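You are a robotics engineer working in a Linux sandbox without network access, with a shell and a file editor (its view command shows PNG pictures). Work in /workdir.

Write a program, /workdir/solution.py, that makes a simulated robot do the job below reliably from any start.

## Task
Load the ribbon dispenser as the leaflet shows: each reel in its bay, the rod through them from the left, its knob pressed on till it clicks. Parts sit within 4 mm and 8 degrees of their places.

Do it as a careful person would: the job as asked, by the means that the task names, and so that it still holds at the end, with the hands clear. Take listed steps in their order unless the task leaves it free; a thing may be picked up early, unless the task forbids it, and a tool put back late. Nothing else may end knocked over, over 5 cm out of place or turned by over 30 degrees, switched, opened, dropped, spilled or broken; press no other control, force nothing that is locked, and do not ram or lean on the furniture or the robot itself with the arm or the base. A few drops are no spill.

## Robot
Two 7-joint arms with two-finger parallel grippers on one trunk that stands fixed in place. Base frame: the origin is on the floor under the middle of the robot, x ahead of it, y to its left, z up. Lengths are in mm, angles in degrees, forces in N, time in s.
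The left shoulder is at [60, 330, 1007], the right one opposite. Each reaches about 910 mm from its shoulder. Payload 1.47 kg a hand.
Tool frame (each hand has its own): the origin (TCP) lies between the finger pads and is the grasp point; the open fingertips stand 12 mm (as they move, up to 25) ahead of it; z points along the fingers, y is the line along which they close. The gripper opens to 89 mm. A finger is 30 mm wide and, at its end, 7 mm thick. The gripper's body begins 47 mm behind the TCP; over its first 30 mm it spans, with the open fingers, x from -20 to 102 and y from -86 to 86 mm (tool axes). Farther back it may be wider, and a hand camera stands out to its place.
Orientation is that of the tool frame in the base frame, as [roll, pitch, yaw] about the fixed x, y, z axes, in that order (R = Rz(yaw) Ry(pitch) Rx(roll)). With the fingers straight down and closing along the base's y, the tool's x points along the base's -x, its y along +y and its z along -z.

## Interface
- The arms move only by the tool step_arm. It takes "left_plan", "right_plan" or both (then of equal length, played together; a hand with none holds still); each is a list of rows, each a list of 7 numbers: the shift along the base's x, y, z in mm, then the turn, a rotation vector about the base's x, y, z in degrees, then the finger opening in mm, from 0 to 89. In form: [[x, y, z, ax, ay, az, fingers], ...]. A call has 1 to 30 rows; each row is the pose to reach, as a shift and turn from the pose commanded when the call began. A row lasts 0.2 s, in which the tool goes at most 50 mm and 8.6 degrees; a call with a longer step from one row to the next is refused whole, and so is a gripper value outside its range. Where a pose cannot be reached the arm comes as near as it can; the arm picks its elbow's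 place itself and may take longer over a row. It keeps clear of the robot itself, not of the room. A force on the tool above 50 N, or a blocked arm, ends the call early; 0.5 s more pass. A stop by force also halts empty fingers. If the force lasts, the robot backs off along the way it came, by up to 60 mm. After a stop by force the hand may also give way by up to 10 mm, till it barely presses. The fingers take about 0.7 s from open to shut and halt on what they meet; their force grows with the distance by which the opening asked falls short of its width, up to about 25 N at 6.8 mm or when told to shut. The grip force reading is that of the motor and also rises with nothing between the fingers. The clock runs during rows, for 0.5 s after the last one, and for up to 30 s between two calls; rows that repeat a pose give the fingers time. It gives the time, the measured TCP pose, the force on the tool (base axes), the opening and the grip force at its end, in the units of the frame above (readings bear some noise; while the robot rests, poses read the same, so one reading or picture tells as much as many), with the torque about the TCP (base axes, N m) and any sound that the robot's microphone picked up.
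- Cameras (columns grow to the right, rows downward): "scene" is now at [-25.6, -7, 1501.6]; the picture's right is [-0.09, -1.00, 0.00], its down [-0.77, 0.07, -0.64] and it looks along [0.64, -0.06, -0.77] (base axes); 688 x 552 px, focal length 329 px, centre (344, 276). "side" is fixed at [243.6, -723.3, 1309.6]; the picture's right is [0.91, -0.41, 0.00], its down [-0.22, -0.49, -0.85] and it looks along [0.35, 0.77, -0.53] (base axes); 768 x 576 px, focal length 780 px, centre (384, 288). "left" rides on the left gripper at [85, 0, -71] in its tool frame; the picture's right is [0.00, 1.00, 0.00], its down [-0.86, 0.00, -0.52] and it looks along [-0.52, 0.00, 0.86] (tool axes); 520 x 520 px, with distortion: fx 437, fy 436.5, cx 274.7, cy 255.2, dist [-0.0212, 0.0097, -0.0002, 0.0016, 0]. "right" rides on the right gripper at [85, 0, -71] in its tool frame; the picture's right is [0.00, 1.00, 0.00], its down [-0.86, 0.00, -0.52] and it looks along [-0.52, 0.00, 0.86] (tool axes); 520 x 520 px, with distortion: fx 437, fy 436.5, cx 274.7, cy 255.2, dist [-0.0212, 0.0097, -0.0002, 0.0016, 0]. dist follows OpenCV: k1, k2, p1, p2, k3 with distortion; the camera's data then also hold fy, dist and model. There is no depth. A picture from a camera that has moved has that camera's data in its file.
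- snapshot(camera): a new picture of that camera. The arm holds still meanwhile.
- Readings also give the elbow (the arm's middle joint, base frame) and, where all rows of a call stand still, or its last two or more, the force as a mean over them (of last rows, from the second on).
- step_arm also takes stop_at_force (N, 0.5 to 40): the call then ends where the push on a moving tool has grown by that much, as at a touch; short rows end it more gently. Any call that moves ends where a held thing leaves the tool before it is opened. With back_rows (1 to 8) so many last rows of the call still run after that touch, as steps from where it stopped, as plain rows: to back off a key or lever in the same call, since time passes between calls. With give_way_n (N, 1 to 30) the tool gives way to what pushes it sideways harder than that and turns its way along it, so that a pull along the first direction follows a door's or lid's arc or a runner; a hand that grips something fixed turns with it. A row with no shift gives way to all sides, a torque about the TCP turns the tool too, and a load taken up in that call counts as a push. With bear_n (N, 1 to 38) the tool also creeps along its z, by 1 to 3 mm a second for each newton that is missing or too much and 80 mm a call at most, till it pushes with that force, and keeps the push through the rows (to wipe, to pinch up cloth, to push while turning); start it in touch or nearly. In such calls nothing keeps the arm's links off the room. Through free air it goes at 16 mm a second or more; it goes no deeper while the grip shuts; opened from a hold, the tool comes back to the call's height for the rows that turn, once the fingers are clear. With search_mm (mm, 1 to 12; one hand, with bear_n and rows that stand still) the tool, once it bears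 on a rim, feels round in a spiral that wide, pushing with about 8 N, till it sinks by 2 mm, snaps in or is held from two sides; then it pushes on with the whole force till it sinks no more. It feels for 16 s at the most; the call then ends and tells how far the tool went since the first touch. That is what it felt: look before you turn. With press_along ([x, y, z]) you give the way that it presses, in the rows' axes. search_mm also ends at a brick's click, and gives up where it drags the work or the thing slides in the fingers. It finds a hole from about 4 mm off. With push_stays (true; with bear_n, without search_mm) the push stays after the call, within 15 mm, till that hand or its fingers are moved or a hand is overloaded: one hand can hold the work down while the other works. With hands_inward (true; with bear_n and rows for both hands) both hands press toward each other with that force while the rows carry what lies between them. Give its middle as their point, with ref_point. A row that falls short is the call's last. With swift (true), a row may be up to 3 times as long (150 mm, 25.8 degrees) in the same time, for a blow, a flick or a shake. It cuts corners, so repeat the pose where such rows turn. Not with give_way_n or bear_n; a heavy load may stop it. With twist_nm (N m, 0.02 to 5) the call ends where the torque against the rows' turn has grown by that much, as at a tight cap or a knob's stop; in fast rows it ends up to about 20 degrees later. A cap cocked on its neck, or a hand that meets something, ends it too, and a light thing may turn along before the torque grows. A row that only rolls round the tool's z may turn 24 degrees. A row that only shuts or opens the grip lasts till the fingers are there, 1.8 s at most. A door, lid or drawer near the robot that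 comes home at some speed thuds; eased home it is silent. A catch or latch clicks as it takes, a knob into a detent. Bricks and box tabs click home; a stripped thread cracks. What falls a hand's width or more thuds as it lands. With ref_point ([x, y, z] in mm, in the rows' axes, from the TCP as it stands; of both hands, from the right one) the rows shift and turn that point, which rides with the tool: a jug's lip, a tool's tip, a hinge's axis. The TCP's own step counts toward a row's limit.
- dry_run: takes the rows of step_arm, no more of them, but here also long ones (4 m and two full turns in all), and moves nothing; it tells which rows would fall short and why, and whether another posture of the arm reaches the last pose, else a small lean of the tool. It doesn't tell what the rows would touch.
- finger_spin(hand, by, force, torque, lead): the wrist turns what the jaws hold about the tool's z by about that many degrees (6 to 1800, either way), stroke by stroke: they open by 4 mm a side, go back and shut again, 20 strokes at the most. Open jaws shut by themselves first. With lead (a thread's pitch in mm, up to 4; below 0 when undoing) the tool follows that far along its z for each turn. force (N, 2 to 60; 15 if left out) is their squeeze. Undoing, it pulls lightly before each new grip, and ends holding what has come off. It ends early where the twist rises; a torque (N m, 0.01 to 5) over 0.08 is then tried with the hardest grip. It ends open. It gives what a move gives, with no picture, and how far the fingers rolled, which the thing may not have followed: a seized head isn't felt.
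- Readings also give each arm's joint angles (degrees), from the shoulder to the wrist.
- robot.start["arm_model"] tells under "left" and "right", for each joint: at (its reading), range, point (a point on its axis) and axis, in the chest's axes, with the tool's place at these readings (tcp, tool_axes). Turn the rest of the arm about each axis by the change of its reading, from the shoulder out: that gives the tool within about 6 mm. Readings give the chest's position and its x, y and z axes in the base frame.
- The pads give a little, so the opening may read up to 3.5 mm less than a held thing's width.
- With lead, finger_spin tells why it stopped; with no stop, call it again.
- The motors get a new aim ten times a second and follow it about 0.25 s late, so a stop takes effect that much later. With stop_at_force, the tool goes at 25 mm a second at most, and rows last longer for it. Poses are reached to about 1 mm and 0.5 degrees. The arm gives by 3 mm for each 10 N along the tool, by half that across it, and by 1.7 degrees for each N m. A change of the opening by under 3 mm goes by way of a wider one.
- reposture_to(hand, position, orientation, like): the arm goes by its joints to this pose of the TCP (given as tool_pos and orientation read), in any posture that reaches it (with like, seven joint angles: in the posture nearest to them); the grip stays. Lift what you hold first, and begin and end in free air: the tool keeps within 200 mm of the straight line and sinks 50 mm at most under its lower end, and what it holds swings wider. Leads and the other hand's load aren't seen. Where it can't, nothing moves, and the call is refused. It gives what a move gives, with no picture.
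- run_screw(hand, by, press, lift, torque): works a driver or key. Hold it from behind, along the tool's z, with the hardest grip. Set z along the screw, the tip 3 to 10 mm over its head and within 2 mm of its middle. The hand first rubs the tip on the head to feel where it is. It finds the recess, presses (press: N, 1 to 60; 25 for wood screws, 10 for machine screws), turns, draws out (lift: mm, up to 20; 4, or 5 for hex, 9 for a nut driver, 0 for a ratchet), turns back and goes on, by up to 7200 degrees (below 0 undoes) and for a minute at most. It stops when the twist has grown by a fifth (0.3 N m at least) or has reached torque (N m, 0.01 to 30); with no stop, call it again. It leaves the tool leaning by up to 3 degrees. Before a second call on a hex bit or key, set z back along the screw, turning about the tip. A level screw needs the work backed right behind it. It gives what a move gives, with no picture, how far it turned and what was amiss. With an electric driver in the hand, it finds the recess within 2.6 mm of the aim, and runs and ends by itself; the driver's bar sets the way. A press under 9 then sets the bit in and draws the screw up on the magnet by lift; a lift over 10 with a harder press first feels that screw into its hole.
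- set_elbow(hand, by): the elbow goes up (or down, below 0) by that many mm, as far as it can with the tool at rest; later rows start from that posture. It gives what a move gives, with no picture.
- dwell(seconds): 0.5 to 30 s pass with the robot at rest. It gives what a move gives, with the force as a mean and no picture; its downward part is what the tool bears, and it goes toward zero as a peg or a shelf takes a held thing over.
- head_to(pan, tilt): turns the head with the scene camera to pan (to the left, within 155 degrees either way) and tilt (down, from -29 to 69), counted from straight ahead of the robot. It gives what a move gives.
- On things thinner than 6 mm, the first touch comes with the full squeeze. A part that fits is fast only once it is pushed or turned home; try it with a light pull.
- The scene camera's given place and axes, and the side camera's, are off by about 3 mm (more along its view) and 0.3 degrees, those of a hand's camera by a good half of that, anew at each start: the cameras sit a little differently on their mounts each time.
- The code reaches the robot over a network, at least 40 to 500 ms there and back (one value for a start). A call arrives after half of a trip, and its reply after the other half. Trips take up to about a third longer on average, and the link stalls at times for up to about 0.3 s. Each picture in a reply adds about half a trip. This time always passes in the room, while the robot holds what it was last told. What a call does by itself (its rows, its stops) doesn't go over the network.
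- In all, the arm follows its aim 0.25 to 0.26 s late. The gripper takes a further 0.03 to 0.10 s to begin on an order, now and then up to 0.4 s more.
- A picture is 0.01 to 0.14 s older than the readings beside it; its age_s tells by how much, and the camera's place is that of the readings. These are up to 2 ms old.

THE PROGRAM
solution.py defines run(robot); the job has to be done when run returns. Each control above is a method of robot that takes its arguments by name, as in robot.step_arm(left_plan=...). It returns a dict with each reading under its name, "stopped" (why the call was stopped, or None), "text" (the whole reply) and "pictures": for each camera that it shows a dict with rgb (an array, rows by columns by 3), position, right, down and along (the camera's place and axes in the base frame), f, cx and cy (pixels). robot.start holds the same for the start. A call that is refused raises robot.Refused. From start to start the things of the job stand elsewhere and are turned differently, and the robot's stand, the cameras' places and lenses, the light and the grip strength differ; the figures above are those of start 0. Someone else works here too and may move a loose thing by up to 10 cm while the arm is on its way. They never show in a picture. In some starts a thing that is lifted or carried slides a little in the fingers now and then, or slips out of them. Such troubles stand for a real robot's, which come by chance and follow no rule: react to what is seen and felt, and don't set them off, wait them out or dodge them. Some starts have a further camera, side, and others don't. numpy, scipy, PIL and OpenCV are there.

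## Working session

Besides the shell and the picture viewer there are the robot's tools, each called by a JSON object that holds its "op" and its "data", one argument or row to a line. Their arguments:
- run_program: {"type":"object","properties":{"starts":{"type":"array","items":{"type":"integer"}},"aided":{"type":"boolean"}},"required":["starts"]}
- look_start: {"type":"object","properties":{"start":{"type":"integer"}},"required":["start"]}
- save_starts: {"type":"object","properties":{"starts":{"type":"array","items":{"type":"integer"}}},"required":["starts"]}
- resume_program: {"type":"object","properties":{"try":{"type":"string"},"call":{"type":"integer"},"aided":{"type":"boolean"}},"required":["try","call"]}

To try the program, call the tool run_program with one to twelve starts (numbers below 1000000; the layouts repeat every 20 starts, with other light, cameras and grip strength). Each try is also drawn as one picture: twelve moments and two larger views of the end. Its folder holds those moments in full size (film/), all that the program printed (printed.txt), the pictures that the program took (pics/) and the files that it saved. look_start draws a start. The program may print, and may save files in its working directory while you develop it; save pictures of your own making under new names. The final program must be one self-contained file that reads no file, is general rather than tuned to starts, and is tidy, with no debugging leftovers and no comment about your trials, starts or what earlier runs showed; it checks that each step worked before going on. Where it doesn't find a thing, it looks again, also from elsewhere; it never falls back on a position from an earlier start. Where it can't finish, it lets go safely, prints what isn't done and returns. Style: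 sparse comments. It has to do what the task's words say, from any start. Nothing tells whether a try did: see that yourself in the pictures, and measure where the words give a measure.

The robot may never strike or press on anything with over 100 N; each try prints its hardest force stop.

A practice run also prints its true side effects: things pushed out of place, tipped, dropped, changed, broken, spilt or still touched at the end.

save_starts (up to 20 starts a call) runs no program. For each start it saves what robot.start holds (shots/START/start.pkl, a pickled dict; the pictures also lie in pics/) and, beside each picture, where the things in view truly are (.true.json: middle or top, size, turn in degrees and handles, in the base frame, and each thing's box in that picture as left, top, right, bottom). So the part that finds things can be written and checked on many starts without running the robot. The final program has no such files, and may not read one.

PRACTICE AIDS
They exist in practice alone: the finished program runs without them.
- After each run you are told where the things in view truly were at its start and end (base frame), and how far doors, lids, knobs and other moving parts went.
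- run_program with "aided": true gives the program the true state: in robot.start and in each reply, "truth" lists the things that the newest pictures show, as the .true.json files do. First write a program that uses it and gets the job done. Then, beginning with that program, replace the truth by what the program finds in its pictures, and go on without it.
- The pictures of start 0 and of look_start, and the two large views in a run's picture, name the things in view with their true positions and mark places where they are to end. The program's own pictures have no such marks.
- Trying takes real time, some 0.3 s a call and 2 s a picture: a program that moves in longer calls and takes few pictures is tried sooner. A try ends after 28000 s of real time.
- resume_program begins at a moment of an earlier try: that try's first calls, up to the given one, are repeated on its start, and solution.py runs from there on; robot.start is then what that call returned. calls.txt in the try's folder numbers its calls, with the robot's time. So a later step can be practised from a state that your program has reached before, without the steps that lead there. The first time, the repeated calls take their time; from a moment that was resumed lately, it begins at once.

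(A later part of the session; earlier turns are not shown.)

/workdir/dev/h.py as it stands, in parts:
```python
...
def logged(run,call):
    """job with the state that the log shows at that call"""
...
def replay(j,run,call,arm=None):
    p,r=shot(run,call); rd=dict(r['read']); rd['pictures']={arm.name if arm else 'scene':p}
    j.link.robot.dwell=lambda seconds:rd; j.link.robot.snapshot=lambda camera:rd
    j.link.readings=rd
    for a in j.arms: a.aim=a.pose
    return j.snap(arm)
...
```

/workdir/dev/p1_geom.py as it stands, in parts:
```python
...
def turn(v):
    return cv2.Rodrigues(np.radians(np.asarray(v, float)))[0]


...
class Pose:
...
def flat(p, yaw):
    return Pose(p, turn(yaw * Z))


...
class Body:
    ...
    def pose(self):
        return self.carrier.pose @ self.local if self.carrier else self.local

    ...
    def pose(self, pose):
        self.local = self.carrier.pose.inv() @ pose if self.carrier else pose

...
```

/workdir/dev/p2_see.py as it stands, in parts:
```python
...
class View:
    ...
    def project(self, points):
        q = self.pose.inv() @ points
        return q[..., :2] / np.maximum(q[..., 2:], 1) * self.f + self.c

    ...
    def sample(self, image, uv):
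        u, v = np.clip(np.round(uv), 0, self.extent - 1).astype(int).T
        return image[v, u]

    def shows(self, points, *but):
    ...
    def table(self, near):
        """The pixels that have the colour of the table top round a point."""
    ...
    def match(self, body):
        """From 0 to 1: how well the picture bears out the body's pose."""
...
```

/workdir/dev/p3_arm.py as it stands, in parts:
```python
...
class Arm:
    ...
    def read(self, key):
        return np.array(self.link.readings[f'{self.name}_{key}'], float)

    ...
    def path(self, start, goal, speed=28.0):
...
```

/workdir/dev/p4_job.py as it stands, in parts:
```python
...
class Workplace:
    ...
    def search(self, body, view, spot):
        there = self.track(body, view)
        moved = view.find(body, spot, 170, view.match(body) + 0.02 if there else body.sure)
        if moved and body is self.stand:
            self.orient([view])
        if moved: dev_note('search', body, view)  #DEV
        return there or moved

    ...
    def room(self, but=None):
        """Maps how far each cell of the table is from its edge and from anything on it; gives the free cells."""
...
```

```bash
cd /workdir; cat dev/p0_dev.py; cat dev/h.py; cat dev/build.py dev/sum.py dev/m.py dev/t10.py; ls; ls tries 2>/dev/null | tail -30
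```

```text
import pickle, time, json
np.set_printoptions(suppress=True, linewidth=250, precision=2)
class DEV: log = open('log.txt', 'w'); n = 0; k = 0; truth = None; click = False; job = None; t0 = time.process_time(); stop = STOP_AT_TROUBLE
def dev_print(*a): print(*a, file=DEV.log, flush=True)
def dev_start(job): DEV.job = job
def dev_clicked(): return DEV.click
def dev_call(control, args, r):
    DEV.n += 1
    if r.get('truth'): DEV.truth = r['truth']
    extra = {k: v for k, v in r.items() if k in ('sound', 'sounds') or not (k.startswith(('left', 'right', 'chest', 'head')) or k in ('stopped', 'text', 'time_s', 'pictures', 'truth'))}
    if 'click' in r['text']: DEV.click = True
    if control == 'step_arm':
        for h in ('left', 'right'):
            if h + '_plan' in args:
                p = args[h + '_plan']
                dev_print(f"  {DEV.n} {r['time_s']} {h} n{len(p)}", np.array(p[-1]).round(1), args.get('stop_at_force', ''), '->', r[h + '_tool_pos'], 'F', r.get(h + '_mean force', r[h + '_ft_force']), 'gap', r[h + '_finger_gap'], 'J', np.round(r[h + '_joint angles']).astype(int)[[2, 3, 6]], r['stopped'] or '', extra or '')
    elif control != 'dwell' or extra: dev_print(f"  {DEV.n} {r.get('time_s')} {control}", args.get('camera', ''), extra or '', f'cpu {time.process_time() - DEV.t0:.0f}')
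    if control == 'dwell': DEV.read = {k: v for k, v in r.items() if k not in ('pictures', 'truth')}
    if control == 'snapshot' and hasattr(DEV, 'read'):
        DEV.read['F'] = 0
        json.dump({'read': DEV.read, 'truth': r.get('truth')}, open(f'read{DEV.n:03d}.json', 'w'), default=lambda a: np.asarray(a).tolist())
def dev_truth(b):
    for t in DEV.truth or []:
        n = t['name']
        if 'reel' in n: n = {18: 'red', 34: 'pink', 26: 'purple'}[t['size'][2]] + ' reel'
        if {'ribbon dispenser stand': 'stand', 'dispenser rod': 'rod', 'rod knob': 'knob'}.get(n, n) == b.name: return t['centre'], t['yaw'], t['tilt']
def dev_note(what, body, *views):
    P = body.pose
    dev_print(what, body.name, P.p, f'yaw {P.yaw:.2f} pitch {np.degrees(np.arcsin(P.axis[2])):.2f}', 'match', np.array([v.match(body) for v in views]), ('local', body.local.p, np.degrees(body.local.axis)) if body.carrier else '', dev_truth(body) or '')
    for v in views[:2]:
        im = cv2.resize(v.rgb.astype(np.uint8), None, fx=2, fy=2, interpolation=cv2.INTER_CUBIC)
        for q in v.outline(body, P)[1]: cv2.circle(im, tuple(np.round(q * 2 + .5).astype(int).tolist()), 1, (0, 0, 255) if body.name in ('stand', 'leaflet', 'rod') else (255, 255, 0), -1)
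        DEV.k += 1
        cv2.imwrite(f'o{DEV.n:03d}_{DEV.k:03d}_{what.split()[0]}_{body.name.split()[0]}.jpg', im[..., ::-1])
def dev_image(name, a): cv2.imwrite(f'o{DEV.n:03d}_{name}.png', cv2.resize(np.clip(a[::-1, ::-1] * 2 + 60 * (a[::-1, ::-1] > 0), 0, 255).astype(np.uint8), None, fx=3, fy=3, interpolation=cv2.INTER_NEAREST))
def dev_check(job, arm, *bodies):
    if not CHECKS: return
    v = job.snap(arm); old = [b.local for b in bodies]
    for b in bodies: fit([b], [v], (4, 3, 2)); dev_note('check', b, v)
    dev_print('rel', bodies[1].pose.inv() @ bodies[0].pose.p)
    for b, o in zip(bodies, old): b.local = o
def dev_trouble(t):
    dev_print('TROUBLE', t)
    if DEV.stop: raise SystemError(str(t))
def dev_end(job):
    for b in job.loaded(): dev_print('END', b.name, b.local.p)
import sys; sys.path.insert(0,'/workdir/dev')
import os; os.chdir('/workdir/v')
import builtins, pickle, json, time
import numpy as np
for n in ('dev_call','dev_note','dev_print','dev_image','dev_trouble'): setattr(builtins,n,lambda *a,**k:None)
from p4_job import *
np.set_printoptions(suppress=True,linewidth=200,precision=1)
class Fake:
    class Refused(Exception): pass
    def __init__(s,n): s.start=pickle.load(open(f'/workdir/shots/{n}/start.pkl','rb'))
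    def snapshot(s,camera): return s.start
def things(n):
    T={}
    for cam in('scene','left','right','side'):
        try:
            for t in json.load(open(f'/workdir/shots/{n}/pics/000_{cam}.true.json'))['things']: T[t['name']+(str(t['size'][2]) if 'reel' in t['name'] else '')]=t
        except FileNotFoundError: pass
    return list(T.values())
def world(n):
    from tu import truth
    j=Job(Fake(n)); T=things(n)
    for b in j.bodies: b.local=truth(T,b)
    v=j.snap.__func__
    hands=[(hand_shape(a.gap,10),a.pose) for a in j.arms]
    p=j.link.readings['pictures']['scene']; j.overview=View(p,Camera(),camera_pose(p),j.bodies,hands)
    if not j.leaflet.local: j.overview.find_leaflet(j.leaflet,j.stand.pose.p+150*X)
    return j

import glob,re
def shot(run,call):
    d=glob.glob(f'/workdir/runs/{run}')[0]
    snaps=[int(l.split()[0]) for l in open(d+'/calls.txt') if 'snapshot' in l]
    f=[x for x in sorted(glob.glob(d+'/pics/*.png')) if not os.path.basename(x).startswith('000')][snaps.index(call)]
    p=json.load(open(f[:-3]+'json')); p['rgb']=cv2.imread(f)[...,::-1].copy()
    return p,json.load(open(f'{d}/read{call:03d}.json'))
def logged(run,call):
    """job with the state that the log shows at that call"""
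    d=glob.glob(f'/workdir/runs/{run}')[0]
    j=Job(Fake(int(d.split('start')[1])%20)); num=lambda s:np.array(s.split(),float)
    order=[]
    for l in open(d+'/log.txt'):
        if l.startswith('  '):
            if int(l.split()[0])>call: break
            if 'snapshot' in l: cam=l.split()[3]
            continue
        m=re.search(r'(stand|red reel|pink reel|purple reel|rod|knob|leaflet) \[([^\]]*)\] yaw (\S+) pitch (\S+) match \[([^\]]*)\](.*)',l)
        if not m: continue
        if l.startswith('calibrate'):
            a=getattr(j,cam); a.camera=Camera(); a.camera.error=Pose().nudged(num(l[l.index('[')+1:l.index(']')]))
        b=[b for b in j.bodies if b.name==m[1]][0]
        if num(m[5]).min()<0.33: continue
        b.carrier=None; b.local=Pose(num(m[2]),turn(float(m[3])*Z)@turn(-float(m[4])*Y))
        if l.startswith('verify'): b.ride(j.stand)
    return j
def replay(j,run,call,arm=None):
    p,r=shot(run,call); rd=dict(r['read']); rd['pictures']={arm.name if arm else 'scene':p}
    j.link.robot.dwell=lambda seconds:rd; j.link.robot.snapshot=lambda camera:rd
    j.link.readings=rd
    for a in j.arms: a.aim=a.pose
    return j.snap(arm)
def show(v,*bodies,name='a'):
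    im=cv2.resize(v.rgb.astype(np.uint8),None,fx=2,fy=2,interpolation=cv2.INTER_CUBIC)
    for b in bodies:
        for q in v.outline(b,b.pose)[1]: cv2.circle(im,tuple(np.round(q*2+.5).astype(int).tolist()),1,(255,255,0),-1)
    cv2.imwrite(f'/workdir/v/{name}.png',im[...,::-1])
import sys,re
final='final' in sys.argv
out=''
for f in('p1_geom','p2_see','p3_arm','p4_job'):
    s=open(f'/workdir/dev/{f}.py').read()
    s=''.join(l for l in s.splitlines(True) if '#IMPORT' not in l and not(final and '#DEV' in l))
    out+=s.strip('\n')+'\n\n\n'
out=out.rstrip('\n')+'\n'
if not final: out+=f"\nSTOP_AT_TROUBLE={'stop' in sys.argv}\nCHECKS={'checks' in sys.argv}\n"+open('/workdir/dev/p0_dev.py').read()
out=re.sub(r'\n{4,}','\n\n\n',out)
open('/workdir/solution.py','w').write(out); compile(out,'solution.py','exec'); print(len(out.splitlines()),'lines')
import sys,glob,re,numpy as np,collections
for n in sys.argv[1:]:
  for d in sorted(glob.glob(f'/workdir/runs/{n}_*')):
    L=open(d+'/log.txt').read().splitlines()
    calls=[l for l in L if l.startswith('  ')]
    t=[l.split()[1] for l in calls if l.split()[1]!='None'][-1]
    M=collections.defaultdict(list)
    for l in L:
        m=re.match(r'(\w+).*?(stand|red|pink|purple|rod|knob|leaflet)( reel)? \[.*?match \[([^\]]*)\]',l)
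        if m: M[m[2]]+=list(map(float,m[4].split()))
    print(d.split('/')[-1],'t',t,'calls',calls[-1].split()[0],' '.join(f'{k}:{np.median(v):.2f}/{np.sort(v)[:2].round(2)}' for k,v in M.items()))
    last=''
    for l in L:
        if l.startswith('  '): last=l.split()[0]
        if l.startswith(('TROUBLE','pulled','slid','hole')) or 'heard' in l: print('    ',last,l[:60] if l.startswith('hole') else (l[:150] if 'heard' not in l else l[:30]+l[l.index("{'heard"):]))
    print('    likeliest',' '.join(l[10:] for l in L if l.startswith('likeliest')))
    print('    END',' '.join(re.sub(r'\s+',' ',l[4:]) for l in L if l.startswith('END')))
import sys,glob,cv2,numpy as np
d=glob.glob(f'/workdir/runs/{sys.argv[1]}')[0]
ims=[]
for p in sys.argv[2:]:
    f=sorted(glob.glob(d+'/'+p+'*'))
    f=[x for x in f if x.endswith(('png','jpg'))]
    if not f: print('no',p); continue
    im=cv2.imread(f[0]); s=520/im.shape[0]; im=cv2.resize(im,None,fx=s,fy=s,interpolation=cv2.INTER_AREA)[:520,:690]
    cv2.putText(im,f[0].split('/')[-1],(5,15),0,.5,(255,255,255),1); ims.append(im)
w=max(i.shape[1] for i in ims); c=3 if w<=520 and len(ims)!=4 else 2; c=min(c,len(ims)); r=(len(ims)+c-1)//c
S=np.zeros((520*r,w*c,3),np.uint8)
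for k,i in enumerate(ims): S[520*(k//c):520*(k//c)+i.shape[0],w*(k%c):w*(k%c)+i.shape[1]]=i
cv2.imwrite('/workdir/v/a.png',S)
from h import *
np.set_printoptions(precision=2)
for run in sorted(os.path.basename(d) for d in glob.glob('/workdir/runs/012_*')):
    L=open(f'/workdir/runs/{run}/log.txt').read().splitlines(); calls=[]
    for l in L:
        if l.startswith('  ') and 'snapshot' in l: c,cam=int(l.split()[0]),l.split()[3]
        if l.startswith('track stand') and cam=='right':
            m=float(re.search(r'match \[(.*?)\]',l)[1]); calls.append((m,c,l))
    calls=[c for c in calls if c[1]>50 and c[1]<420]
    if not calls: continue
    calls.sort(); out=[]
    for m,c,l in calls[:1]+calls[len(calls)//2:][:1]:
        j=logged(run,c); s=j.stand; g=re.search(r'\[(.*?)\] yaw (\S+)',l); s.local=flat(np.array(g[1].split(),float),float(g[2]))
        v=replay(j,run,c,j.right)
        _,uv,n=v.outline(s,s.pose); off,clear=v.edges(uv,n,2); e=(clear*np.exp(-.5*off**2)).max(1).mean()
        P=s.pose@s.shape.skin; uv2=v.project(P[v.shows(P,s)])
        ch=v.sample(v.chroma,uv2); t=v.table(s.pose.p)
        out.append(f'{c} m{m:.2f} e{e:.2f} n{len(uv)} k{len(uv2)} {np.median(ch,0) if len(ch) else 0} like{v.sample(v.colour(s.tint),uv2).mean():.2f} tab{np.median(v.chroma[t],0)}')
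    print(run[4:],' | '.join(out))
__pycache__
dev
dev_bak1
dev_bak2
pics
runs
shots
solution.py
start0
tab.py
v
```

View /workdir/start0/pics/000_side.png

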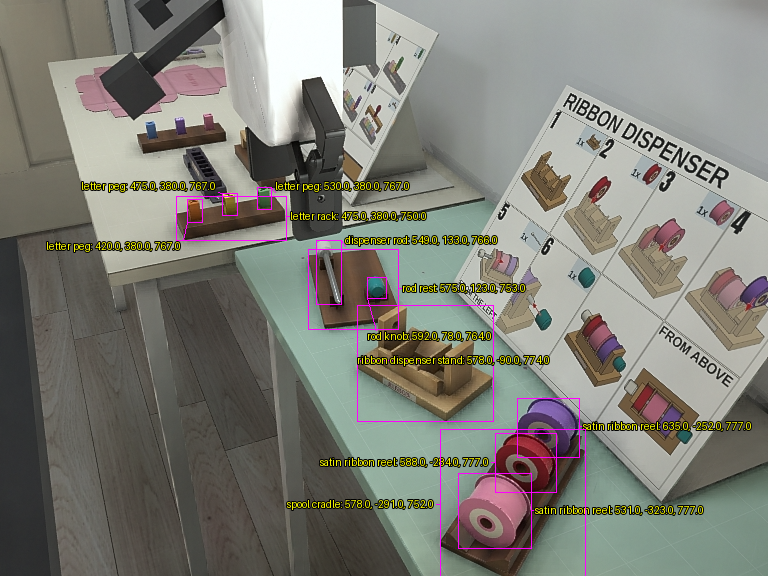

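```bash
cd /workdir; python dev/sum.py 012 | cut -c1-220 | head -150; ls runs | tail -14; ls runs/012_start10 | head -30
```

```text
012_start10 t 1748.7 calls 745 leaflet:0.71/[0.71] stand:0.41/[0. 0.] red:0.65/[0.59 0.6 ] pink:0.69/[0.61 0.63] purple:0.68/[0.64 0.66] rod:0.66/[0.55 0.61] knob:0.63/[0.34 0.43]
     16 TROUBLE the views of the stand disagree
     31 TROUBLE the views of the stand disagree
     46 TROUBLE the views of the stand disagree
     61 TROUBLE the views of the stand disagree
     76 TROUBLE the views of the stand disagree
     91 TROUBLE the views of the stand disagree
     192 TROUBLE the stand is not where it was
     207 TROUBLE the stand is not where it was
     218 TROUBLE the stand is not where it was
     286 TROUBLE the stand is not where it was
     297 TROUBLE the stand is not where it was
     308 TROUBLE the stand is not where it was
     344 TROUBLE the stand is not where it was
     438 hole -0.13 knob [723.75 124.81 763.88] yaw 100.21 pitch -0.4
     469 hole 0.21 knob [613.81  75.13 751.05] yaw 90.44 pitch 1.72 m
     481 hole 0.96 knob [ 630.76 -140.73  836.64] yaw 90.08 pitch -1.
     490 TROUBLE the stand is not where it was
     503 hole 0.87 knob [ 631.67 -136.26  837.33] yaw 89.33 pitch -0.
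     522   522 1164.6 right n3 [-0.  2.{'heard': 'snap'}
     528 pulled [73.56 -0.1  49.76] True
     531 slid knob [ 631.41 -137.77  784.23] yaw 85.15 pitch 42.59 match [0.45] ('local', array([-4.61,  0.14, 23.96]), array([ 42.09,   3.65, -38.71])) ([631.
     531 pulled [68.87  0.08 44.23] True
     534 pulled [68.61 -0.44 62.26] True
     535 TROUBLE the knob is not fast
     549   549 1222.5 left n25 [-255.6 {'heard': 'pop, thud, thud, thud'}
     550   550 1224.1 left n5 [ -0.1  -{'heard': 'thud'}
     583 TROUBLE the stand was not found
     593 TROUBLE there is no place to put the knob down
     637 TROUBLE the stand was not found
     683 TROUBLE the stand was not found
     693 TROUBLE there is no place to put the knob down
     737 TROUBLE the stand was not found
    likeliest [0.56 0.32] [1.17 1.07] [0.58 0.33] [1.21 1.1 ] [0.58 0.5 ] [1.21 1.08] [1.21 1.08] [1.22 1.09] [1.22 1.09] [0.57 0.33] [1.73 1.49] [1.6  1.37] [1.14 1.14 1.14 1.17 1.17 0.96 0.96] [0.88 0.71] [0.43 0.47] [
    END red reel [-33.19 -0.14 50.25] pink reel [-3.39 0.11 49.74] purple reel [31.54 -0.14 50.31] rod [-66.12 -0.15 51.94]
012_start11 t 1889.1 calls 827 leaflet:0.66/[0.66] stand:0.42/[0. 0.] red:0.61/[0.27 0.3 ] pink:0.62/[0.16 0.16] purple:0.62/[0.39 0.4 ] rod:0.61/[0.48 0.52] knob:0.60/[0.17 0.33]
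     134 TROUBLE the stand is not where it was
     145 TROUBLE the stand is not where it was
     160 TROUBLE the stand is not where it was
     260 TROUBLE the purple reel does not show in the fingers
     274 TROUBLE not in place: pink reel
     344 TROUBLE the stand is not where it was
     398 TROUBLE the stand is not where it was
     498 hole -0.13 knob [612.9  134.57 763.97] yaw 90.93 pitch -0.94
     503 TROUBLE the knob cannot be gripped as planned
     516 hole 0.28 knob [612.9  134.74 764.36] yaw 91.70 pitch -0.31 
     547 hole 0.49 knob [516.5   47.1  750.84] yaw 20.83 pitch 1.26 m
     560 hole 0.85 knob [ 581.43 -165.32  835.96] yaw 91.63 pitch -2.
     568 TROUBLE the stand is not where it was
     581 hole 0.82 knob [ 579.38 -165.44  837.36] yaw 91.25 pitch -0.
     589 TROUBLE the stand is not where it was
     616 hole 0.49 knob [517.11  43.49 750.72] yaw 20.88 pitch 1.47 m
     629 hole 0.86 knob [ 580.65 -165.08  838.37] yaw 91.70 pitch -3.
     647   647 1396.2 right n3 [-0.1  2{'heard': 'snap'}
     653 pulled [78.92 -0.47 48.86] True
     656 TROUBLE the knob does not show in the fingers
     661 TROUBLE the knob does not show in the fingers
     686   686 1499.2 left n30 [ 101.9 {'heard': 'pop, thud, thud'}
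     711 TROUBLE the stand was not found
     776 TROUBLE the stand was not found
     826 TROUBLE the stand was not found
    likeliest [0.53 0.45] [1.54 1.32] [1.74 1.5 ] [1.04 1.04 1.03 1.05 0.95 0.91 0.83] [0.6  0.59]
    END red reel [-33.54 -0.21 49.93] pink reel [-2.61 0.02 49.34] purple reel [31.65 0.03 49.4 ] rod [-66.26 0.23 50.89]
012_start12 t 674.7 calls 351 leaflet:0.78/[0.78] stand:0.54/[0.17 0.43] red:0.61/[0.56 0.56] pink:0.66/[0.57 0.59] purple:0.63/[0.56 0.57] rod:0.66/[0.55 0.55] knob:0.63/[0.52 0.53]
     273 hole -0.14 knob [696.35 101.14 763.62] yaw 103.32 pitch -0.7
     306 hole 0.36 knob [565.72  67.59 750.95] yaw 90.41 pitch 1.74 m
     317 hole 1.05 knob [ 583.27 -153.41  836.61] yaw 89.97 pitch -2.
     338   338 647.5 right n3 [-0.  2. {'heard': 'snap'}
     344 pulled [66.4  -0.17 49.33] True
    likeliest [0.61 0.51] [1.63 1.38] [1.65 1.39] [1.2  1.2  1.14 1.2  1.14 1.14 0.86] [0.58 0.78]
    END red reel [-34.11 -0.07 50.23] pink reel [-3.37 0.13 49.9 ] purple reel [31.09 0.1 50.03] rod [-67.03 -0.43 52.94] knob [69.98 0.59 50.2 ]
012_start13 t 1162.8 calls 509 leaflet:0.81/[0.81] stand:0.50/[0.21 0.26] red:0.62/[0.55 0.58] pink:0.07/[0. 0.] purple:0.62/[0.38 0.48]
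     29 TROUBLE the stand slipped out of the fingers
     155 TROUBLE the purple reel does not show in the fingers
     159   159 315.2 right n25 [-283.5 {'heard': 'thud, thud'}
     169 TROUBLE not in place: pink reel
     207 TROUBLE the pink reel was not found
     244 TROUBLE the pink reel was not found
     282 TROUBLE the pink reel was not found
     339 TROUBLE the pink reel was not found
     381 TROUBLE the pink reel was not found
     423 TROUBLE the pink reel was not found
     465 TROUBLE the pink reel was not found
     507 TROUBLE the pink reel was not found
    likeliest [0.53 0.45] [1.63 1.37] [0.52 0.43] [1.57 1.33]
    END red reel [-35.6 -0.24 49.78]
012_start14 t 816.3 calls 335 leaflet:0.72/[0.72] stand:0.53/[0.18 0.19] red:0.63/[0.57 0.61] pink:0.61/[0.07 0.26]
     44 TROUBLE the views of the stand disagree
     64 TROUBLE the views of the stand disagree
     84 TROUBLE the views of the stand disagree
     104 TROUBLE the views of the stand disagree
     180 TROUBLE the pink reel slipped out of the fingers
     203 TROUBLE the stand is not where it was
     215 TROUBLE the stand is not where it was
     241 TROUBLE the pink reel cannot be gripped as planned
     262 TROUBLE the stand is not where it was
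     273 TROUBLE the stand is not where it was
     308 TROUBLE the stand is not where it was
     319 TROUBLE the stand is not where it was
    likeliest [0.54 0.45] [1.52 1.28] [1.17 1.  ] [1.16 0.99] [1.17 0.99] [1.17 0.99] [1.66 1.41]
    END red reel [-33.92 -0.08 49.27]
012_start2 t 1155.3 calls 464 leaflet:0.79/[0.79] stand:0.52/[0.25 0.46] red:0.61/[0.53 0.55] pink:0.08/[0. 0.] purple:0.61/[0.36 0.58]
     159 TROUBLE the purple reel does not show in the fingers
     173 TROUBLE not in place: pink reel
     204 TROUBLE the pink reel was not found
     236 TROUBLE the pink reel was not found
     266   266 599.4 left n26 [ -86.9 -{'heard': 'thud'}
     267   267 600.7 dwell  {'heard': '{'heard': 'thud'} cpu 61
     268 TROUBLE the pink reel was not found
     316 TROUBLE the pink reel was not found
     352 TROUBLE the pink reel was not found
     389 TROUBLE the pink reel was not found
     426 TROUBLE the pink reel was not found
     462 TROUBLE the pink reel was not found
    likeliest [0.53 0.46] [1.65 1.41] [1.54 1.29]
    END red reel [-33.99 -0.26 49.45]
012_start3 t 852.4 calls 366 leaflet:0.72/[0.72] stand:0.51/[0.21 0.41] red:0.59/[0.55 0.56] pink:0.68/[0.54 0.58] purple:0.65/[0.56 0.59] rod:0.53/[0.51 0.51] knob:0.52/[0.45 0.46]
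     232 hole -0.12 knob [733.84 252.38 764.04] yaw 111.67 pitch -0.8
     263 hole 0.20 knob [601.6  107.97 750.83] yaw 89.27 pitch 1.45 m
     266 TROUBLE no hand can grip the knob
     277 hole 0.23 knob [602.06 107.29 750.  ] yaw 90.07 pitch 1.42 m
     280 TROUBLE no hand can grip the knob
     291 hole 0.22 knob [601.72 107.82 750.85] yaw 90.34 pitch 1.52 m
     294 TROUBLE no hand can grip the knob
     305 hole 0.23 knob [601.69 107.82 750.66] yaw 90.29 pitch 1.84 m
     309 TROUBLE no hand can grip the knob
     320 hole 0.22 knob [601.74 107.57 750.3 ] yaw 90.29 pitch 1.62 m
     323 TROUBLE no hand can grip the knob
     334 hole 0.22 knob [601.86 107.2  749.81] yaw 90.30 pitch 1.61 m
     337 TROUBLE no hand can grip the knob
     348 hole 0.20 knob [601.86 107.5  750.17] yaw 90.87 pitch 1.86 m
     351 TROUBLE no hand can grip the knob
     362 hole 0.18 knob [601.74 107.63 750.33] yaw 90.54 pitch 1.89 m
     366 TROUBLE no hand can grip the knob
    likeliest [0.53 0.45] [1.59 1.35] [1.57 1.32] [1.23 1.23 1.23 1.23 1.   1.   0.78]
    END red reel [-33.7 -0.5 50.06] pink reel [-2.56 0.11 49.26] purple reel [31.36 -0.11 49.73] rod [-66.55 -0.02 51.63]
012_start5 t 656.6 calls 319 leaflet:0.79/[0.79] stand:0.54/[0.22 0.46] red:0.65/[0.59 0.6 ] pink:0.71/[0.6  0.61] purple:0.68/[0.63 0.63] rod:0.69/[0.55 0.59] knob:0.69/[0.66 0.66]
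     267 hole 0.48 knob [654.62  62.85 764.43] yaw 101.85 pitch -0.09
     279 hole 0.81 knob [ 583.43 -188.54  839.05] yaw 90.35 pitch -0.
     306   306 626.6 right n3 [-0.  2. {'heard': 'snap'}
     312 pulled [70.27  0.39 50.75] True
    likeliest [0.54 0.46] [1.63 1.36] [1.62 1.38] [1.25 1.24 1.24 1.24 1.25 1.25 0.94] [0.66 1.02]
    END red reel [-34.06 -0.28 50.26] pink reel [-3.24 -0.18 49.9 ] purple reel [31.16 -0.26 49.95] rod [-66.69 0.1 52.05] knob [69.73 0.52 50.36]
012_start6 t 898.3 calls 394 leaflet:0.80/[0.8] stand:0.49/[0.19 0.43] red:0.62/[0.56 0.56] pink:0.69/[0.57 0.57] purple:0.66/[0.55 0.56] rod:0.57/[0.56 0.56] knob:0.55/[0.43 0.44]
     260 hole -0.14 knob [640.61 153.83 763.92] yaw 74.39 pitch -0.96
     288 hole 0.41 knob [ 553.27 -145.33  750.89] yaw 19.69 pitch 2.8
     292 TROUBLE no hand can grip the knob
     303 hole 0.38 knob [ 553.2  -145.09  751.02] yaw 20.13 pitch 2.1
     306 TROUBLE no hand can grip the knob
     317 hole 0.39 knob [ 553.07 -144.94  750.95] yaw 20.26 pitch 2.2
011_start3
011_start4
012_start10
012_start11
012_start12
012_start13
012_start14
012_start2
012_start3
012_start5
012_start6
012_start7
012_start8
012_start9
calls.txt
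film
film.png
log.txt
o007_001_leaflet_leaflet.jpg
o010_002_track_stand.jpg
o010_003_search_stand.jpg
o013_004_track_stand.jpg
o016_005_track_stand.jpg
o016_006_calibrate_stand.jpg
o016_007_calibrate_stand.jpg
o022_008_track_stand.jpg
o022_009_search_stand.jpg
o025_010_track_stand.jpg
o028_011_track_stand.jpg
o031_012_track_stand.jpg
o031_013_calibrate_stand.jpg
o031_014_calibrate_stand.jpg
o037_015_track_stand.jpg
o037_016_search_stand.jpg
o040_017_track_stand.jpg
o043_018_track_stand.jpg
o046_019_track_stand.jpg
o046_020_calibrate_stand.jpg
o046_021_calibrate_stand.jpg
o052_022_track_stand.jpg
o055_023_track_stand.jpg
o058_024_track_stand.jpg
o061_025_track_stand.jpg
o061_026_calibrate_stand.jpg
```

```bash
cd /workdir; cat > dev/t11.py <<'E'
from h import *
np.set_printoptions(precision=2)
for run in sorted(os.path.basename(d) for d in glob.glob('/workdir/runs/012_*')):
    L=open(f'/workdir/runs/{run}/log.txt').read().splitlines(); calls={'left':[],'right':[]}
    for l in L:
        if l.startswith('  ') and 'snapshot' in l: c,cam=int(l.split()[0]),l.split()[3]
        if l.startswith('track stand') and cam in calls and c<400:
            m=float(re.search(r'match \[(.*?)\]',l)[1]); calls[cam].append((c,m,l))
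    for cam,cs in calls.items():
        out=[]
        cs=[c for c in cs if c[0]>12]
        for c,m,l in cs[::max(1,len(cs)//4)][:5]:
            try:
                j=logged(run,c); s=j.stand; g=re.search(r'\[(.*?)\] yaw (\S+)',l); s.local=flat(np.array(g[1].split(),float),float(g[2]))
                v=replay(j,run,c,getattr(j,cam))
                P=s.pose@s.shape.skin; uv2=v.project(P[v.shows(P,s)])
                ch=v.sample(v.chroma,uv2); t=v.table(s.pose.p)
                out.append(f'{c}:t{np.median(v.chroma[t],0)}s{np.median(ch,0)}')
            except Exception as e: out.append(f'{c}:{type(e).__name__}')
        print(run[9:],cam[0],' '.join(out).replace('[ ','[').replace('  ',' '))
E
python dev/t11.py 2>&1 | cut -c1-230
```

```text
10 l 128:t[-0.13 -0.11]s[0.16 -0.32] 134:t[-0.13 -0.11]s[0.19 -0.34] 214:t[-0.13 -0.11]s[0.17 -0.29] 304:t[-0.13 -0.11]s[0.17 -0.29]
10 r 13:t[-0.15 -0.11]s[0.17 -0.33] 58:t[-0.15 -0.11]s[0.18 -0.34] 103:t[-0.15 -0.11]s[0.17 -0.35] 252:t[-0.16 -0.11]s[0.12 -0.32]
11 l 36:t[-0.09 -0.07]s[0.21 -0.28] 42:t[-0.1 -0.07]s[0.22 -0.3 ] 152:t[-0.09 -0.07]s[0.21 -0.26] 270:t[-0.09 -0.07]s[0.21 -0.25]
11 r 13:t[-0.12 -0.05]s[0.23 -0.29] 98:t[-0.12 -0.05]s[0.17 -0.27] 181:t[-0.12 -0.05]s[0.2 -0.27] 311:t[-0.12 -0.06]s[0.18 -0.27] 394:t[-0.12 -0.05]s[0.18 -0.23]
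12 l 37:t[-0.07 -0.15]s[0.24 -0.37] 40:t[-0.07 -0.15]s[0.24 -0.35] 43:t[-0.08 -0.15]s[0.23 -0.38]
12 r 13:t[-0.08 -0.16]s[0.27 -0.43] 92:t[-0.08 -0.16]s[0.2 -0.38] 150:t[-0.09 -0.16]s[0.24 -0.38] 238:t[-0.09 -0.16]s[0.23 -0.42] 325:t[-0.08 -0.17]s[0.24 -0.09]
13 l 41:t[-0.11 -0.12]s[0.2 -0.3] 47:t[-0.11 -0.12]s[0.21 -0.35] 165:t[-0.1 -0.13]s[0.22 -0.3 ] 175:t[-0.11 -0.12]s[0.2 -0.3] 249:t[-0.11 -0.12]s[0.19 -0.29]
13 r 13:t[-0.1 -0.14]s[0.23 -0.35] 35:t[-0.1 -0.13]s[0.21 -0.34] 83:t[-0.1 -0.13]s[0.22 -0.35] 124:t[-0.1 -0.13]s[0.22 -0.35] 302:t[-0.1 -0.13]s[0.22 -0.35]
14 l 38:t[-0.11 -0.07]s[0.18 -0.28] 61:t[-0.11 -0.07]s[0.2 -0.29] 84:t[-0.12 -0.07]s[0.2 -0.32] 118:t[-0.11 -0.07]s[0.18 -0.28] 269:t[-0.11 -0.07]s[0.18 -0.26]
14 r 13:t[-0.15 -0.05]s[0.18 -0.29] 92:t[-0.15 -0.05]s[0.15 -0.28] 185:t[-0.15 -0.05]s[0.15 -0.27] 262:t[-0.16 -0.05]s[0.11 -0.18]
2 l 13:t[-0.07 -0.17]s[0.26 -0.39] 169:t[-0.07 -0.17]s[0.22 -0.36] 210:t[-0.07 -0.17]s[0.25 -0.38] 323:t[-0.07 -0.18]s[0.25 -0.38]
2 r 24:t[-0.06 -0.2 ]s[0.26 -0.45] 49:t[-0.07 -0.19]s[0.24 -0.43] 84:t[-0.06 -0.19]s[0.22 -0.39] 119:t[-0.06 -0.2 ]s[0.21 -0.36] 144:t[-0.06 -0.19]s[0.22 -0.38]
3 l 13:t[-0.11 -0.07]s[0.21 -0.3 ] 16:t[-0.12 -0.08]s[0.23 -0.32] 24:t[-0.11 -0.08]s[0.21 -0.28]
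3 r 39:t[-0.1 -0.08]s[0.22 -0.31] 104:t[-0.09 -0.08]s[0.2 -0.26] 186:t[-0.1 -0.08]s[0.22 -0.32] 212:t[-0.1 -0.08]s[0.21 -0.3 ] 328:t[-0.1 -0.08]s[0.21 -0.29]
5 l 36:t[-0.11 -0.11]s[0.19 -0.33] 39:t[-0.12 -0.11]s[0.21 -0.34] 42:t[-0.13 -0.11]s[0.19 -0.34]
5 r 13:t[-0.13 -0.13]s[0.23 -0.37] 84:t[-0.14 -0.11]s[0.17 -0.34] 159:t[-0.14 -0.12]s[0.2 -0.34] 235:t[-0.14 -0.11]s[0.22 -0.36] 287:t[-0.1 -0.16]s[0.22 -0.05]
6 l 39:t[-0.06 -0.15]s[0.27 -0.37] 42:t[-0.05 -0.15]s[0.27 -0.37] 45:t[-0.06 -0.15]s[0.26 -0.39]
6 r 13:t[-0.09 -0.16]s[0.25 -0.41] 109:t[-0.09 -0.15]s[0.2 -0.35] 184:t[-0.09 -0.16]s[0.22 -0.34] 245:t[-0.1 -0.16]s[0.23 -0.4 ]
7 l 
7 r 13:t[-0.12 -0.14]s[0.22 -0.38] 40:t[-0.12 -0.14]s[0.22 -0.4 ] 67:t[-0.12 -0.14]s[0.23 -0.4 ] 91:t[-0.12 -0.14]s[0.22 -0.38] 118:t[-0.12 -0.14]s[0.22 -0.39]
8 l 38:t[-0.09 -0.12]s[0.22 -0.35] 41:t[-0.09 -0.13]s[0.24 -0.36] 44:t[-0.09 -0.13]s[0.23 -0.37] 117:t[-0.09 -0.12]s[0.22 -0.33] 193:t[-0.09 -0.12]s[0.22 -0.34]
8 r 13:t[-0.11 -0.11]s[0.22 -0.34] 95:t[-0.11 -0.1 ]s[0.18 -0.32] 177:t[-0.11 -0.1 ]s[0.2 -0.31] 269:t[-0.11 -0.11]s[0.21 -0.33] 353:t[-0.12 -0.1 ]s[0.22 -0.41]
9 l 51:t[-0.13 -0.07]s[0.18 -0.28] 54:t[-0.13 -0.07]s[0.21 -0.28] 57:t[-0.13 -0.08]s[0.19 -0.31]
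9 r 13:t[-0.11 -0.08]s[0.23 -0.32] 80:t[-0.11 -0.07]s[0.2 -0.31] 158:t[-0.11 -0.08]s[0.18 -0.27] 249:t[-0.12 -0.07]s[0.19 -0.3 ] 337:t[-0.12 -0.08]s[0.2 -0.1]
```

```bash
cd /workdir; awk '/^rod rod/{f=1} f&&/^  /&&/left n/{print} /^verify.*rod/{if(f)exit}' runs/012_start12/log.txt | cut -c1-150 | tail -22; echo; for s in 12 5; do awk '/heard.*snap/{f=1} f{print; n++} n>9{exit}' runs/012_start$s/log.txt | cut -c1-170; done; grep -h "mean" runs/012_start12/read344.json | head -c 900
```

```text
  239 460.5 left n3 [ -0.  -11.1  -0.2  -2.2   0.1   0.    0. ]  -> [582.1, 151.9, 807.9] F [0.12, -0.26, -0.77] gap 22.0 J [ 12 109 -66]  
  240 461.6 left n2 [ 0.3 -0.4  1.2 -0.   0.1 -0.   0. ]  -> [582.2, 150.7, 809.7] F [0.3, -0.1, -0.2] gap 22.0 J [ 12 109 -66]  
  241 462.7 left n2 [ 0.3  0.4 -0.  -0.   0.1 -0.   0. ]  -> [582.2, 150.9, 809.6] F [0.5, 0.3, -0.1] gap 22.0 J [ 12 109 -66]  
  242 465.2 left n9 [  0.1 -20.    0.    0.    0.    0.    0. ] 6 -> [582.8, 130.5, 809.8] F [-0.3, -0.3, -1.6] gap 22.0 J [ 13 107 -64]  
  245 471.0 left n17 [  0.3 -41.    0.    0.    0.    0.    0. ] 6 -> [583.1, 89.5, 810.1] F [0.1, -0.5, -1.2] gap 22.0 J [ 13 102 -60]  
  248 476.9 left n17 [  0.3 -40.    0.    0.    0.    0.    0. ] 6 -> [583.4, 50.0, 809.9] F [-0.2, 0.5, -0.3] gap 22.0 J [ 13  97 -56]  
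  251 480.7 left n7 [  0.1 -17.    0.    0.    0.    0.    0. ] 6 -> [583.6, 31.8, 810.1] F [-0.4, 0.6, -1.9] gap 22.0 J [ 14  95 -55]  
  254 484.3 left n6 [  0.1 -14.    0.    0.    0.    0.    0. ] 6 -> [583.7, 19.2, 810.6] F [0.0, 0.3, -1.0] gap 22.0 J [ 14  93 -54]  
  257 487.1 left n2 [-0.  -0.1 -0.6 -0.1 -0.   0.1  0. ]  -> [583.6, 19.4, 810.5] F [-0.6, 0.9, -1.0] gap 22.0 J [ 14  93 -54]  
  258 488.1 left n2 [-0.  -0.1 -0.6 -0.1 -0.   0.1  0. ]  -> [583.5, 19.2, 809.6] F [-0.9, -1.0, 0.5] gap 22.0 J [ 14  93 -54]  
  259 489.8 left n3 [ 0.  0.  0.  0.  0.  0. 42.]  -> [583.5, 19.5, 808.7] F [0.05, 0.05, 0.08] gap 41.3 J [ 14  93 -54]  
  260 491.5 left n5 [ 0.   0.  49.8  0.   0.   0.  42. ]  -> [582.4, 19.3, 858.6] F [0.1, 0.17, -0.17] gap 41.3 J [ 15  91 -54]  

  338 647.5 right n3 [-0.  2. -0.  0.  0.  0.  0.] 20 -> [584.2, -131.9, 809.2] F [-2.0, -7.1, 2.4] gap 21.3 J [ 20 106 -61]  {'heard': 'snap'}
  339 648.8 right n3 [ 0.9 -4.2  0.2 -0.2  0.  -0.1  0. ]  -> [584.1, -131.7, 809.6] F [-1.03, -2.67, 1.1] gap 21.3 J [ 20 106 -61]  
  340 650.0 left n3 [-0. 12. -0. -0.  0.  0.  0.]  -> [583.4, 52.3, 809.3] F [0.37, 0.26, -0.27] gap 0.0 J [ 26 109  -3]  
  341 651.7 left n5 [ 0.   0.  50.3  0.  -0.  -0.   0. ]  -> [583.3, 52.3, 859.6] F [-0.11, 0.11, 0.33] gap 0.0 J [ 26 108   0]  
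  342 653.4 right n5 [-0. -9.  0.  0.  0.  0.  0.] 10 -> [584.2, -139.4, 809.6] F [-0.1, 2.5, -0.8] gap 21.3 J [ 20 107 -62]  
  344 None snapshot right {'taken': ''} cpu 58
track knob [ 584.23 -133.56  789.33] yaw 90.12 pitch -4.45 match [0.66] ('local', array([ 5.8 ,  0.06, 20.32]), array([57.09,  0.18,  4.84])) ([584.0, -130.0, 791.0], 180
likeliest [0.58 0.78]
pulled [66.4  -0.17 49.33] True
  345 656.9 right n3 [ 0.  0.  0.  0.  0.  0. 41.]  -> [584.4, -141.2, 809.6] F [0.02, 0.48, 0.06] gap 40.3 J [ 20 107 -62]  
  306 626.6 right n3 [-0.  2.  0.  0.  0.  0.  0.] 20 -> [582.9, -165.9, 811.9] F [-0.9, -8.7, 5.6] gap 21.8 J [ 16 109 -65]  {'heard': 'snap'}
  307 628.1 right n3 [ 1.3 -6.   0.9 -0.6  0.1 -0.2  0. ]  -> [582.8, -165.9, 811.9] F [0.27, -3.14, 1.2] gap 21.8 J [ 16 109 -65]  
  308 629.6 left n3 [-0.1 12.   0.   0.   0.  -0.   0. ]  -> [582.3, 16.3, 810.4] F [-0.05, 0.05, 0.07] gap 0.0 J [ 15 106  -4]  
  309 631.4 left n5 [ 0.   0.  49.7 -0.   0.  -0.   0. ]  -> [583.7, 15.9, 861.6] F [-0.06, 0.01, 0.07] gap 0.0 J [ 14 105   0]  
  310 633.3 right n5 [-0.  -9.   0.1  0.   0.   0.   0. ] 10 -> [582.2, -172.4, 812.1] F [-0.6, 3.3, -1.0] gap 21.8 J [ 16 109 -66]  
  312 None snapshot right {'taken': ''} cpu 52
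track knob [ 583.03 -166.57  790.75] yaw 91.96 pitch -4.97 match [0.71] ('local', array([ 7.43,  0.12, 21.45]), array([57.12, -1.54,  4.17])) ([583.0, -164.0, 792.0], -5.
likeliest [0.66 1.02]
pulled [70.27  0.39 50.75] True
  313 637.3 right n3 [ 0.  0.  0.  0.  0.  0. 41.]  -> [582.8, -174.9, 812.6] F [0.01, 0.35, -0.17] gap 41.1 J [ 16 109 -66]  
{"read": {"stopped": null, "text": "time_s: 654.6\nleft_tool_pos: [583.3, 52.4, 859.4]\nleft_orientation: [150.2, 0.1, -0.2]\nleft_ft_force: [0.7, -0.2, -0.7]\nleft_mean force: [-0.04, -0.28, -0.23]\nleft_moment: [-0.02, -0.03, -0.03]\nleft_finger_gap: 0.0\nleft_gripper_force: 22.7\nleft_joint angles: [-3.2, 27.2, 26.5, 108.2, 25.9, 39.7, 0.4]\nleft_elbow: [236.6, 317.2, 1245.4]\nright_tool_pos: [584.2, -139.5, 809.6]\nright_orientation: [-180.0, -0.4, 90.3]\nright_ft_force: [-1.1, 3.0, -0.9]\nright_mean force: [-0.01, 3.01, -0.52]\nright_moment: [-0.02, 0.0, 0.0]\nright_finger_gap: 21.3\nright_gripper_force: 27.8\nright_joint angles: [1.7, 29.4, 20.2, 106.6, -13.0, 46.2, -61.8]\nright_elbow: [245.1, -305.5, 1237.6]\nchest position: [0.3, 0.1, 1007.0]\nchest axes: [[1.0, 0.0, 0.0], [0.0, 1.0, -0.0001], [0.0, 0.0001, 1.0]]\nhead pan, tilt: [0.1, 52.1]", "time_s": 654.6, "left_tool_pos": [
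```

```bash
cd /workdir; cat > dev/t12.py <<'E'
from h import *
np.set_printoptions(precision=2)
acc=collections.defaultdict(list)
for run in sorted(os.path.basename(d) for d in glob.glob('/workdir/runs/012_*')):
    L=open(f'/workdir/runs/{run}/log.txt').read().splitlines(); ev=[]; 
    for l in L:
        if l.startswith('  ') and 'snapshot' in l: c,cam=int(l.split()[0]),l.split()[3]
        m=re.match(r'(track|search|pick|verify|calibrate).*?(stand|red reel|pink reel|purple reel|rod|knob) \[([^\]]*)\] yaw (\S+) pitch (\S+) match \[([^\]]*)\]',l)
        if m and cam!='scene' and float(m[6].split()[0])>(0.5 if m[1]!='calibrate' else .3): ev.append((c,cam,m))
    cast={}; seen=collections.Counter()
    for c,cam,m in ev:
        if m[2]=='stand' and (m[1]!='calibrate' or cam in cast): continue
        if m[2]!='stand' and (cam not in cast or seen[m[2],m[1]]>=1): continue
        seen[m[2],m[1]]+=1
        j=logged(run,c); b=[b for b in j.bodies if b.name==m[2]][0]; b.carrier=None
        b.local=Pose(np.array(m[3].split(),float),turn(float(m[4])*Z)@turn(-float(m[5])*Y))
        v=replay(j,run,c,getattr(j,cam)); P=b.pose@b.shape.skin; P=P[v.shows(P,b)]
        if len(P)<4: continue
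        ch=np.median(v.sample(v.chroma,v.project(P)),0)
        if m[2]=='stand': cast[cam]=ch-(0.22,-0.34); acc['cast'].append(cast[cam])
        else: acc[m[2]].append(np.r_[ch,ch-cast[cam]])
for k,v in acc.items(): v=np.array(v); print(k,len(v),'median',np.median(v,0),'p5',np.percentile(v,5,0),'p95',np.percentile(v,95,0))
E
python dev/t12.py
```

```text
cast 22 median [ 0. -0.] p5 [-0.04 -0.07] p95 [0.04 0.07]
red reel 44 median [0.85 0.05 0.85 0.04] p5 [ 0.77 -0.06  0.76  0.  ] p95 [1.02 0.11 1.   0.06]
pink reel 42 median [0.47 0.12 0.46 0.12] p5 [0.41 0.03 0.42 0.1 ] p95 [0.51 0.18 0.49 0.14]
purple reel 38 median [0.26 0.43 0.24 0.43] p5 [0.18 0.33 0.2  0.37] p95 [0.32 0.51 0.29 0.49]
rod 31 median [ 0.02 -0.04  0.03 -0.04] p5 [-0.01 -0.1  -0.01 -0.06] p95 [ 0.07 -0.    0.04 -0.03]
knob 27 median [-0.76 -0.03 -0.76 -0.02] p5 [-0.82 -0.08 -0.82 -0.04] p95 [-0.7   0.01 -0.72  0.  ]
```

```bash
cd /workdir; ls runs/012_start10 | grep -E "^o(48|49|50|51)" ; grep -E "^track stand" runs/012_start10/log.txt | tail -22 | head -12| cut -c1-110; python dev/m.py 012_start10 o481_*stand o490_*stand o192_*stand o286_*stand; grep -h -A1 "gap 5[0-9]\.[0-9]" runs/012_start12/log.txt | grep " n[0-9]* " | cut -c1-140 | head -8
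```

```text
o481_188_track_knob.jpg
o481_189_track_stand.jpg
o481_190_hole_knob.jpg
o490_191_track_knob.jpg
o490_192_track_stand.jpg
o499_193_track_stand.jpg
o499_194_track_red.jpg
o499_195_verify_red.jpg
o499_196_track_pink.jpg
o499_197_verify_pink.jpg
o499_198_track_purple.jpg
o499_199_verify_purple.jpg
o499_200_track_rod.jpg
o499_201_verify_rod.jpg
o503_202_track_knob.jpg
o503_203_track_stand.jpg
o503_204_hole_knob.jpg
o512_205_track_knob.jpg
o512_206_track_stand.jpg
track stand [624.49 -43.46 740.  ] yaw -90.17 pitch 0.00 match [0.03]  ([271.0, -576.0, 754.0], -123.0, 0)
track stand [630.34 -52.19 740.  ] yaw -89.11 pitch 0.00 match [0.]  ([271.0, -576.0, 754.0], -123.0, 0)
track stand [628.57 -53.88 740.  ] yaw -92.57 pitch 0.00 match [0.02]  ([271.0, -576.0, 754.0], -123.0, 0)
track stand [630.34 -52.19 740.  ] yaw -89.11 pitch 0.00 match [0.]  ([271.0, -576.0, 754.0], -123.0, 0)
track stand [630.34 -52.19 740.  ] yaw -89.11 pitch 0.00 match [0.]  ([271.0, -576.0, 754.0], -123.0, 0)
track stand [630.34 -52.19 740.  ] yaw -89.11 pitch 0.00 match [0.]  ([271.0, -576.0, 754.0], -123.0, 0)
track stand [630.34 -52.19 740.  ] yaw -89.11 pitch 0.00 match [0.]  ([271.0, -576.0, 754.0], -123.0, 0)
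track stand [625.33 -50.06 740.  ] yaw -90.00 pitch 0.00 match [0.02]  ([271.0, -576.0, 754.0], -123.0, 0)
track stand [633.97 -51.48 740.  ] yaw -90.12 pitch 0.00 match [0.01]  ([271.0, -576.0, 754.0], -123.0, 0)
track stand [632.41 -54.1  740.  ] yaw -90.03 pitch -0.00 match [0.03]  ([271.0, -576.0, 754.0], -123.0, 0)
track stand [624.25 -40.98 740.  ] yaw -90.13 pitch 0.00 match [0.03]  ([271.0, -576.0, 754.0], -123.0, 0)
track stand [630.34 -52.19 740.  ] yaw -89.11 pitch 0.00 match [0.]  ([271.0, -576.0, 754.0], -123.0, 0)
  28 59.9 right n3 [0. 0. 0. 0. 0. 0. 0.]  -> [584.4, -148.7, 783.7] F [-0.36, -0.33, 1.62] gap 59.9 J [ 17 108 -97]  
  29 64.0 right n17 [ -0.2  92.7   7.9   0.    0.  -34.5   0. ]  -> [583.3, -55.5, 789.6] F [-0.29, -0.18, -4.04] gap 59.9 J [ 14  98 -55]  
  30 66.2 right n10 [  0.   0. -14.   0.   0.   0.   0.] 3 -> [583.8, -55.9, 783.6] F [-0.2, 0.0, -3.0] gap 59.9 J [ 13  98 -55] stopped in 
  32 69.1 right n3 [ 0.  0.  0.  0.  0.  0. 79.]  -> [583.8, -56.0, 783.6] F [0.01, -0.04, -0.63] gap 78.8 J [ 13  98 -55]  
  58 137.0 right n3 [0. 0. 0. 0. 0. 0. 0.]  -> [640.3, -369.2, 792.0] F [-0.08, -0.15, -0.11] gap 54.0 J [-25 111   9]  
  59 139.1 right n7 [ 0.   0.  84.6 -0.   0.  -0.   0. ]  -> [639.1, -369.6, 876.9] F [-0.03, 0.01, 0.19] gap 54.0 J [-30 109  13]  
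  60 144.8 right n25 [-55.8 345.4  -9.6  -0.4   0.3 113.6   0. ]  -> [583.5, -24.9, 866.9] F [0.15, 0.38, -0.2] gap 54.0 J [  1  96 -68]  
  63 147.8 right n3 [ -0.3  -2.6 -12.8   0.2  -0.    0.4   0. ]  -> [584.2, -27.6, 854.6] F [-0.06, -0.15, -0.4] gap 54.0 J [  2  98 -70]  
```

View /workdir/v/a.png

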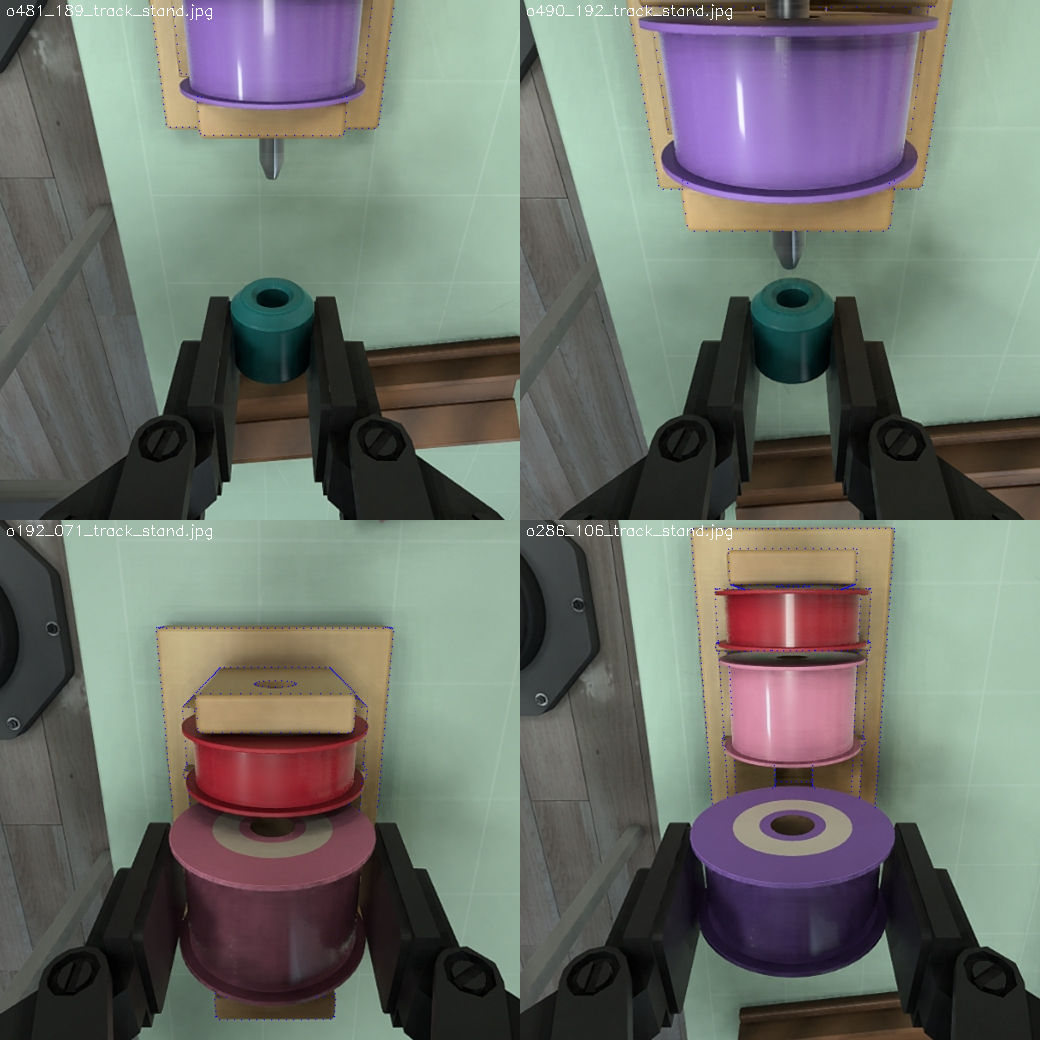

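```bash
cd /workdir; ls runs/012_start6 | grep -E "room|hole" | head -5; ls runs/012_start3 | grep -E "room|hole" | head -5; python - <<'E'
import cv2,glob,numpy as np
ims=[]
for r,k in (('012_start6',1),('012_start3',1)):
    f=sorted(glob.glob(f'runs/{r}/o*room.png'))[k]; a=cv2.imread(f); 
    g=sorted(glob.glob(f'runs/{r}/o*hole*'))[1]; b=cv2.resize(cv2.imread(g),(429,429),interpolation=cv2.INTER_AREA)
    ims.append(np.hstack([a,b]))
cv2.imwrite('v/a.png',np.vstack(ims))
E
```

```text
o021_room.png
o260_084_hole_knob.jpg
o263_room.png
o288_091_hole_knob.jpg
o292_room.png
o021_room.png
o232_081_hole_knob.jpg
o235_room.png
o263_088_hole_knob.jpg
o266_room.png
```

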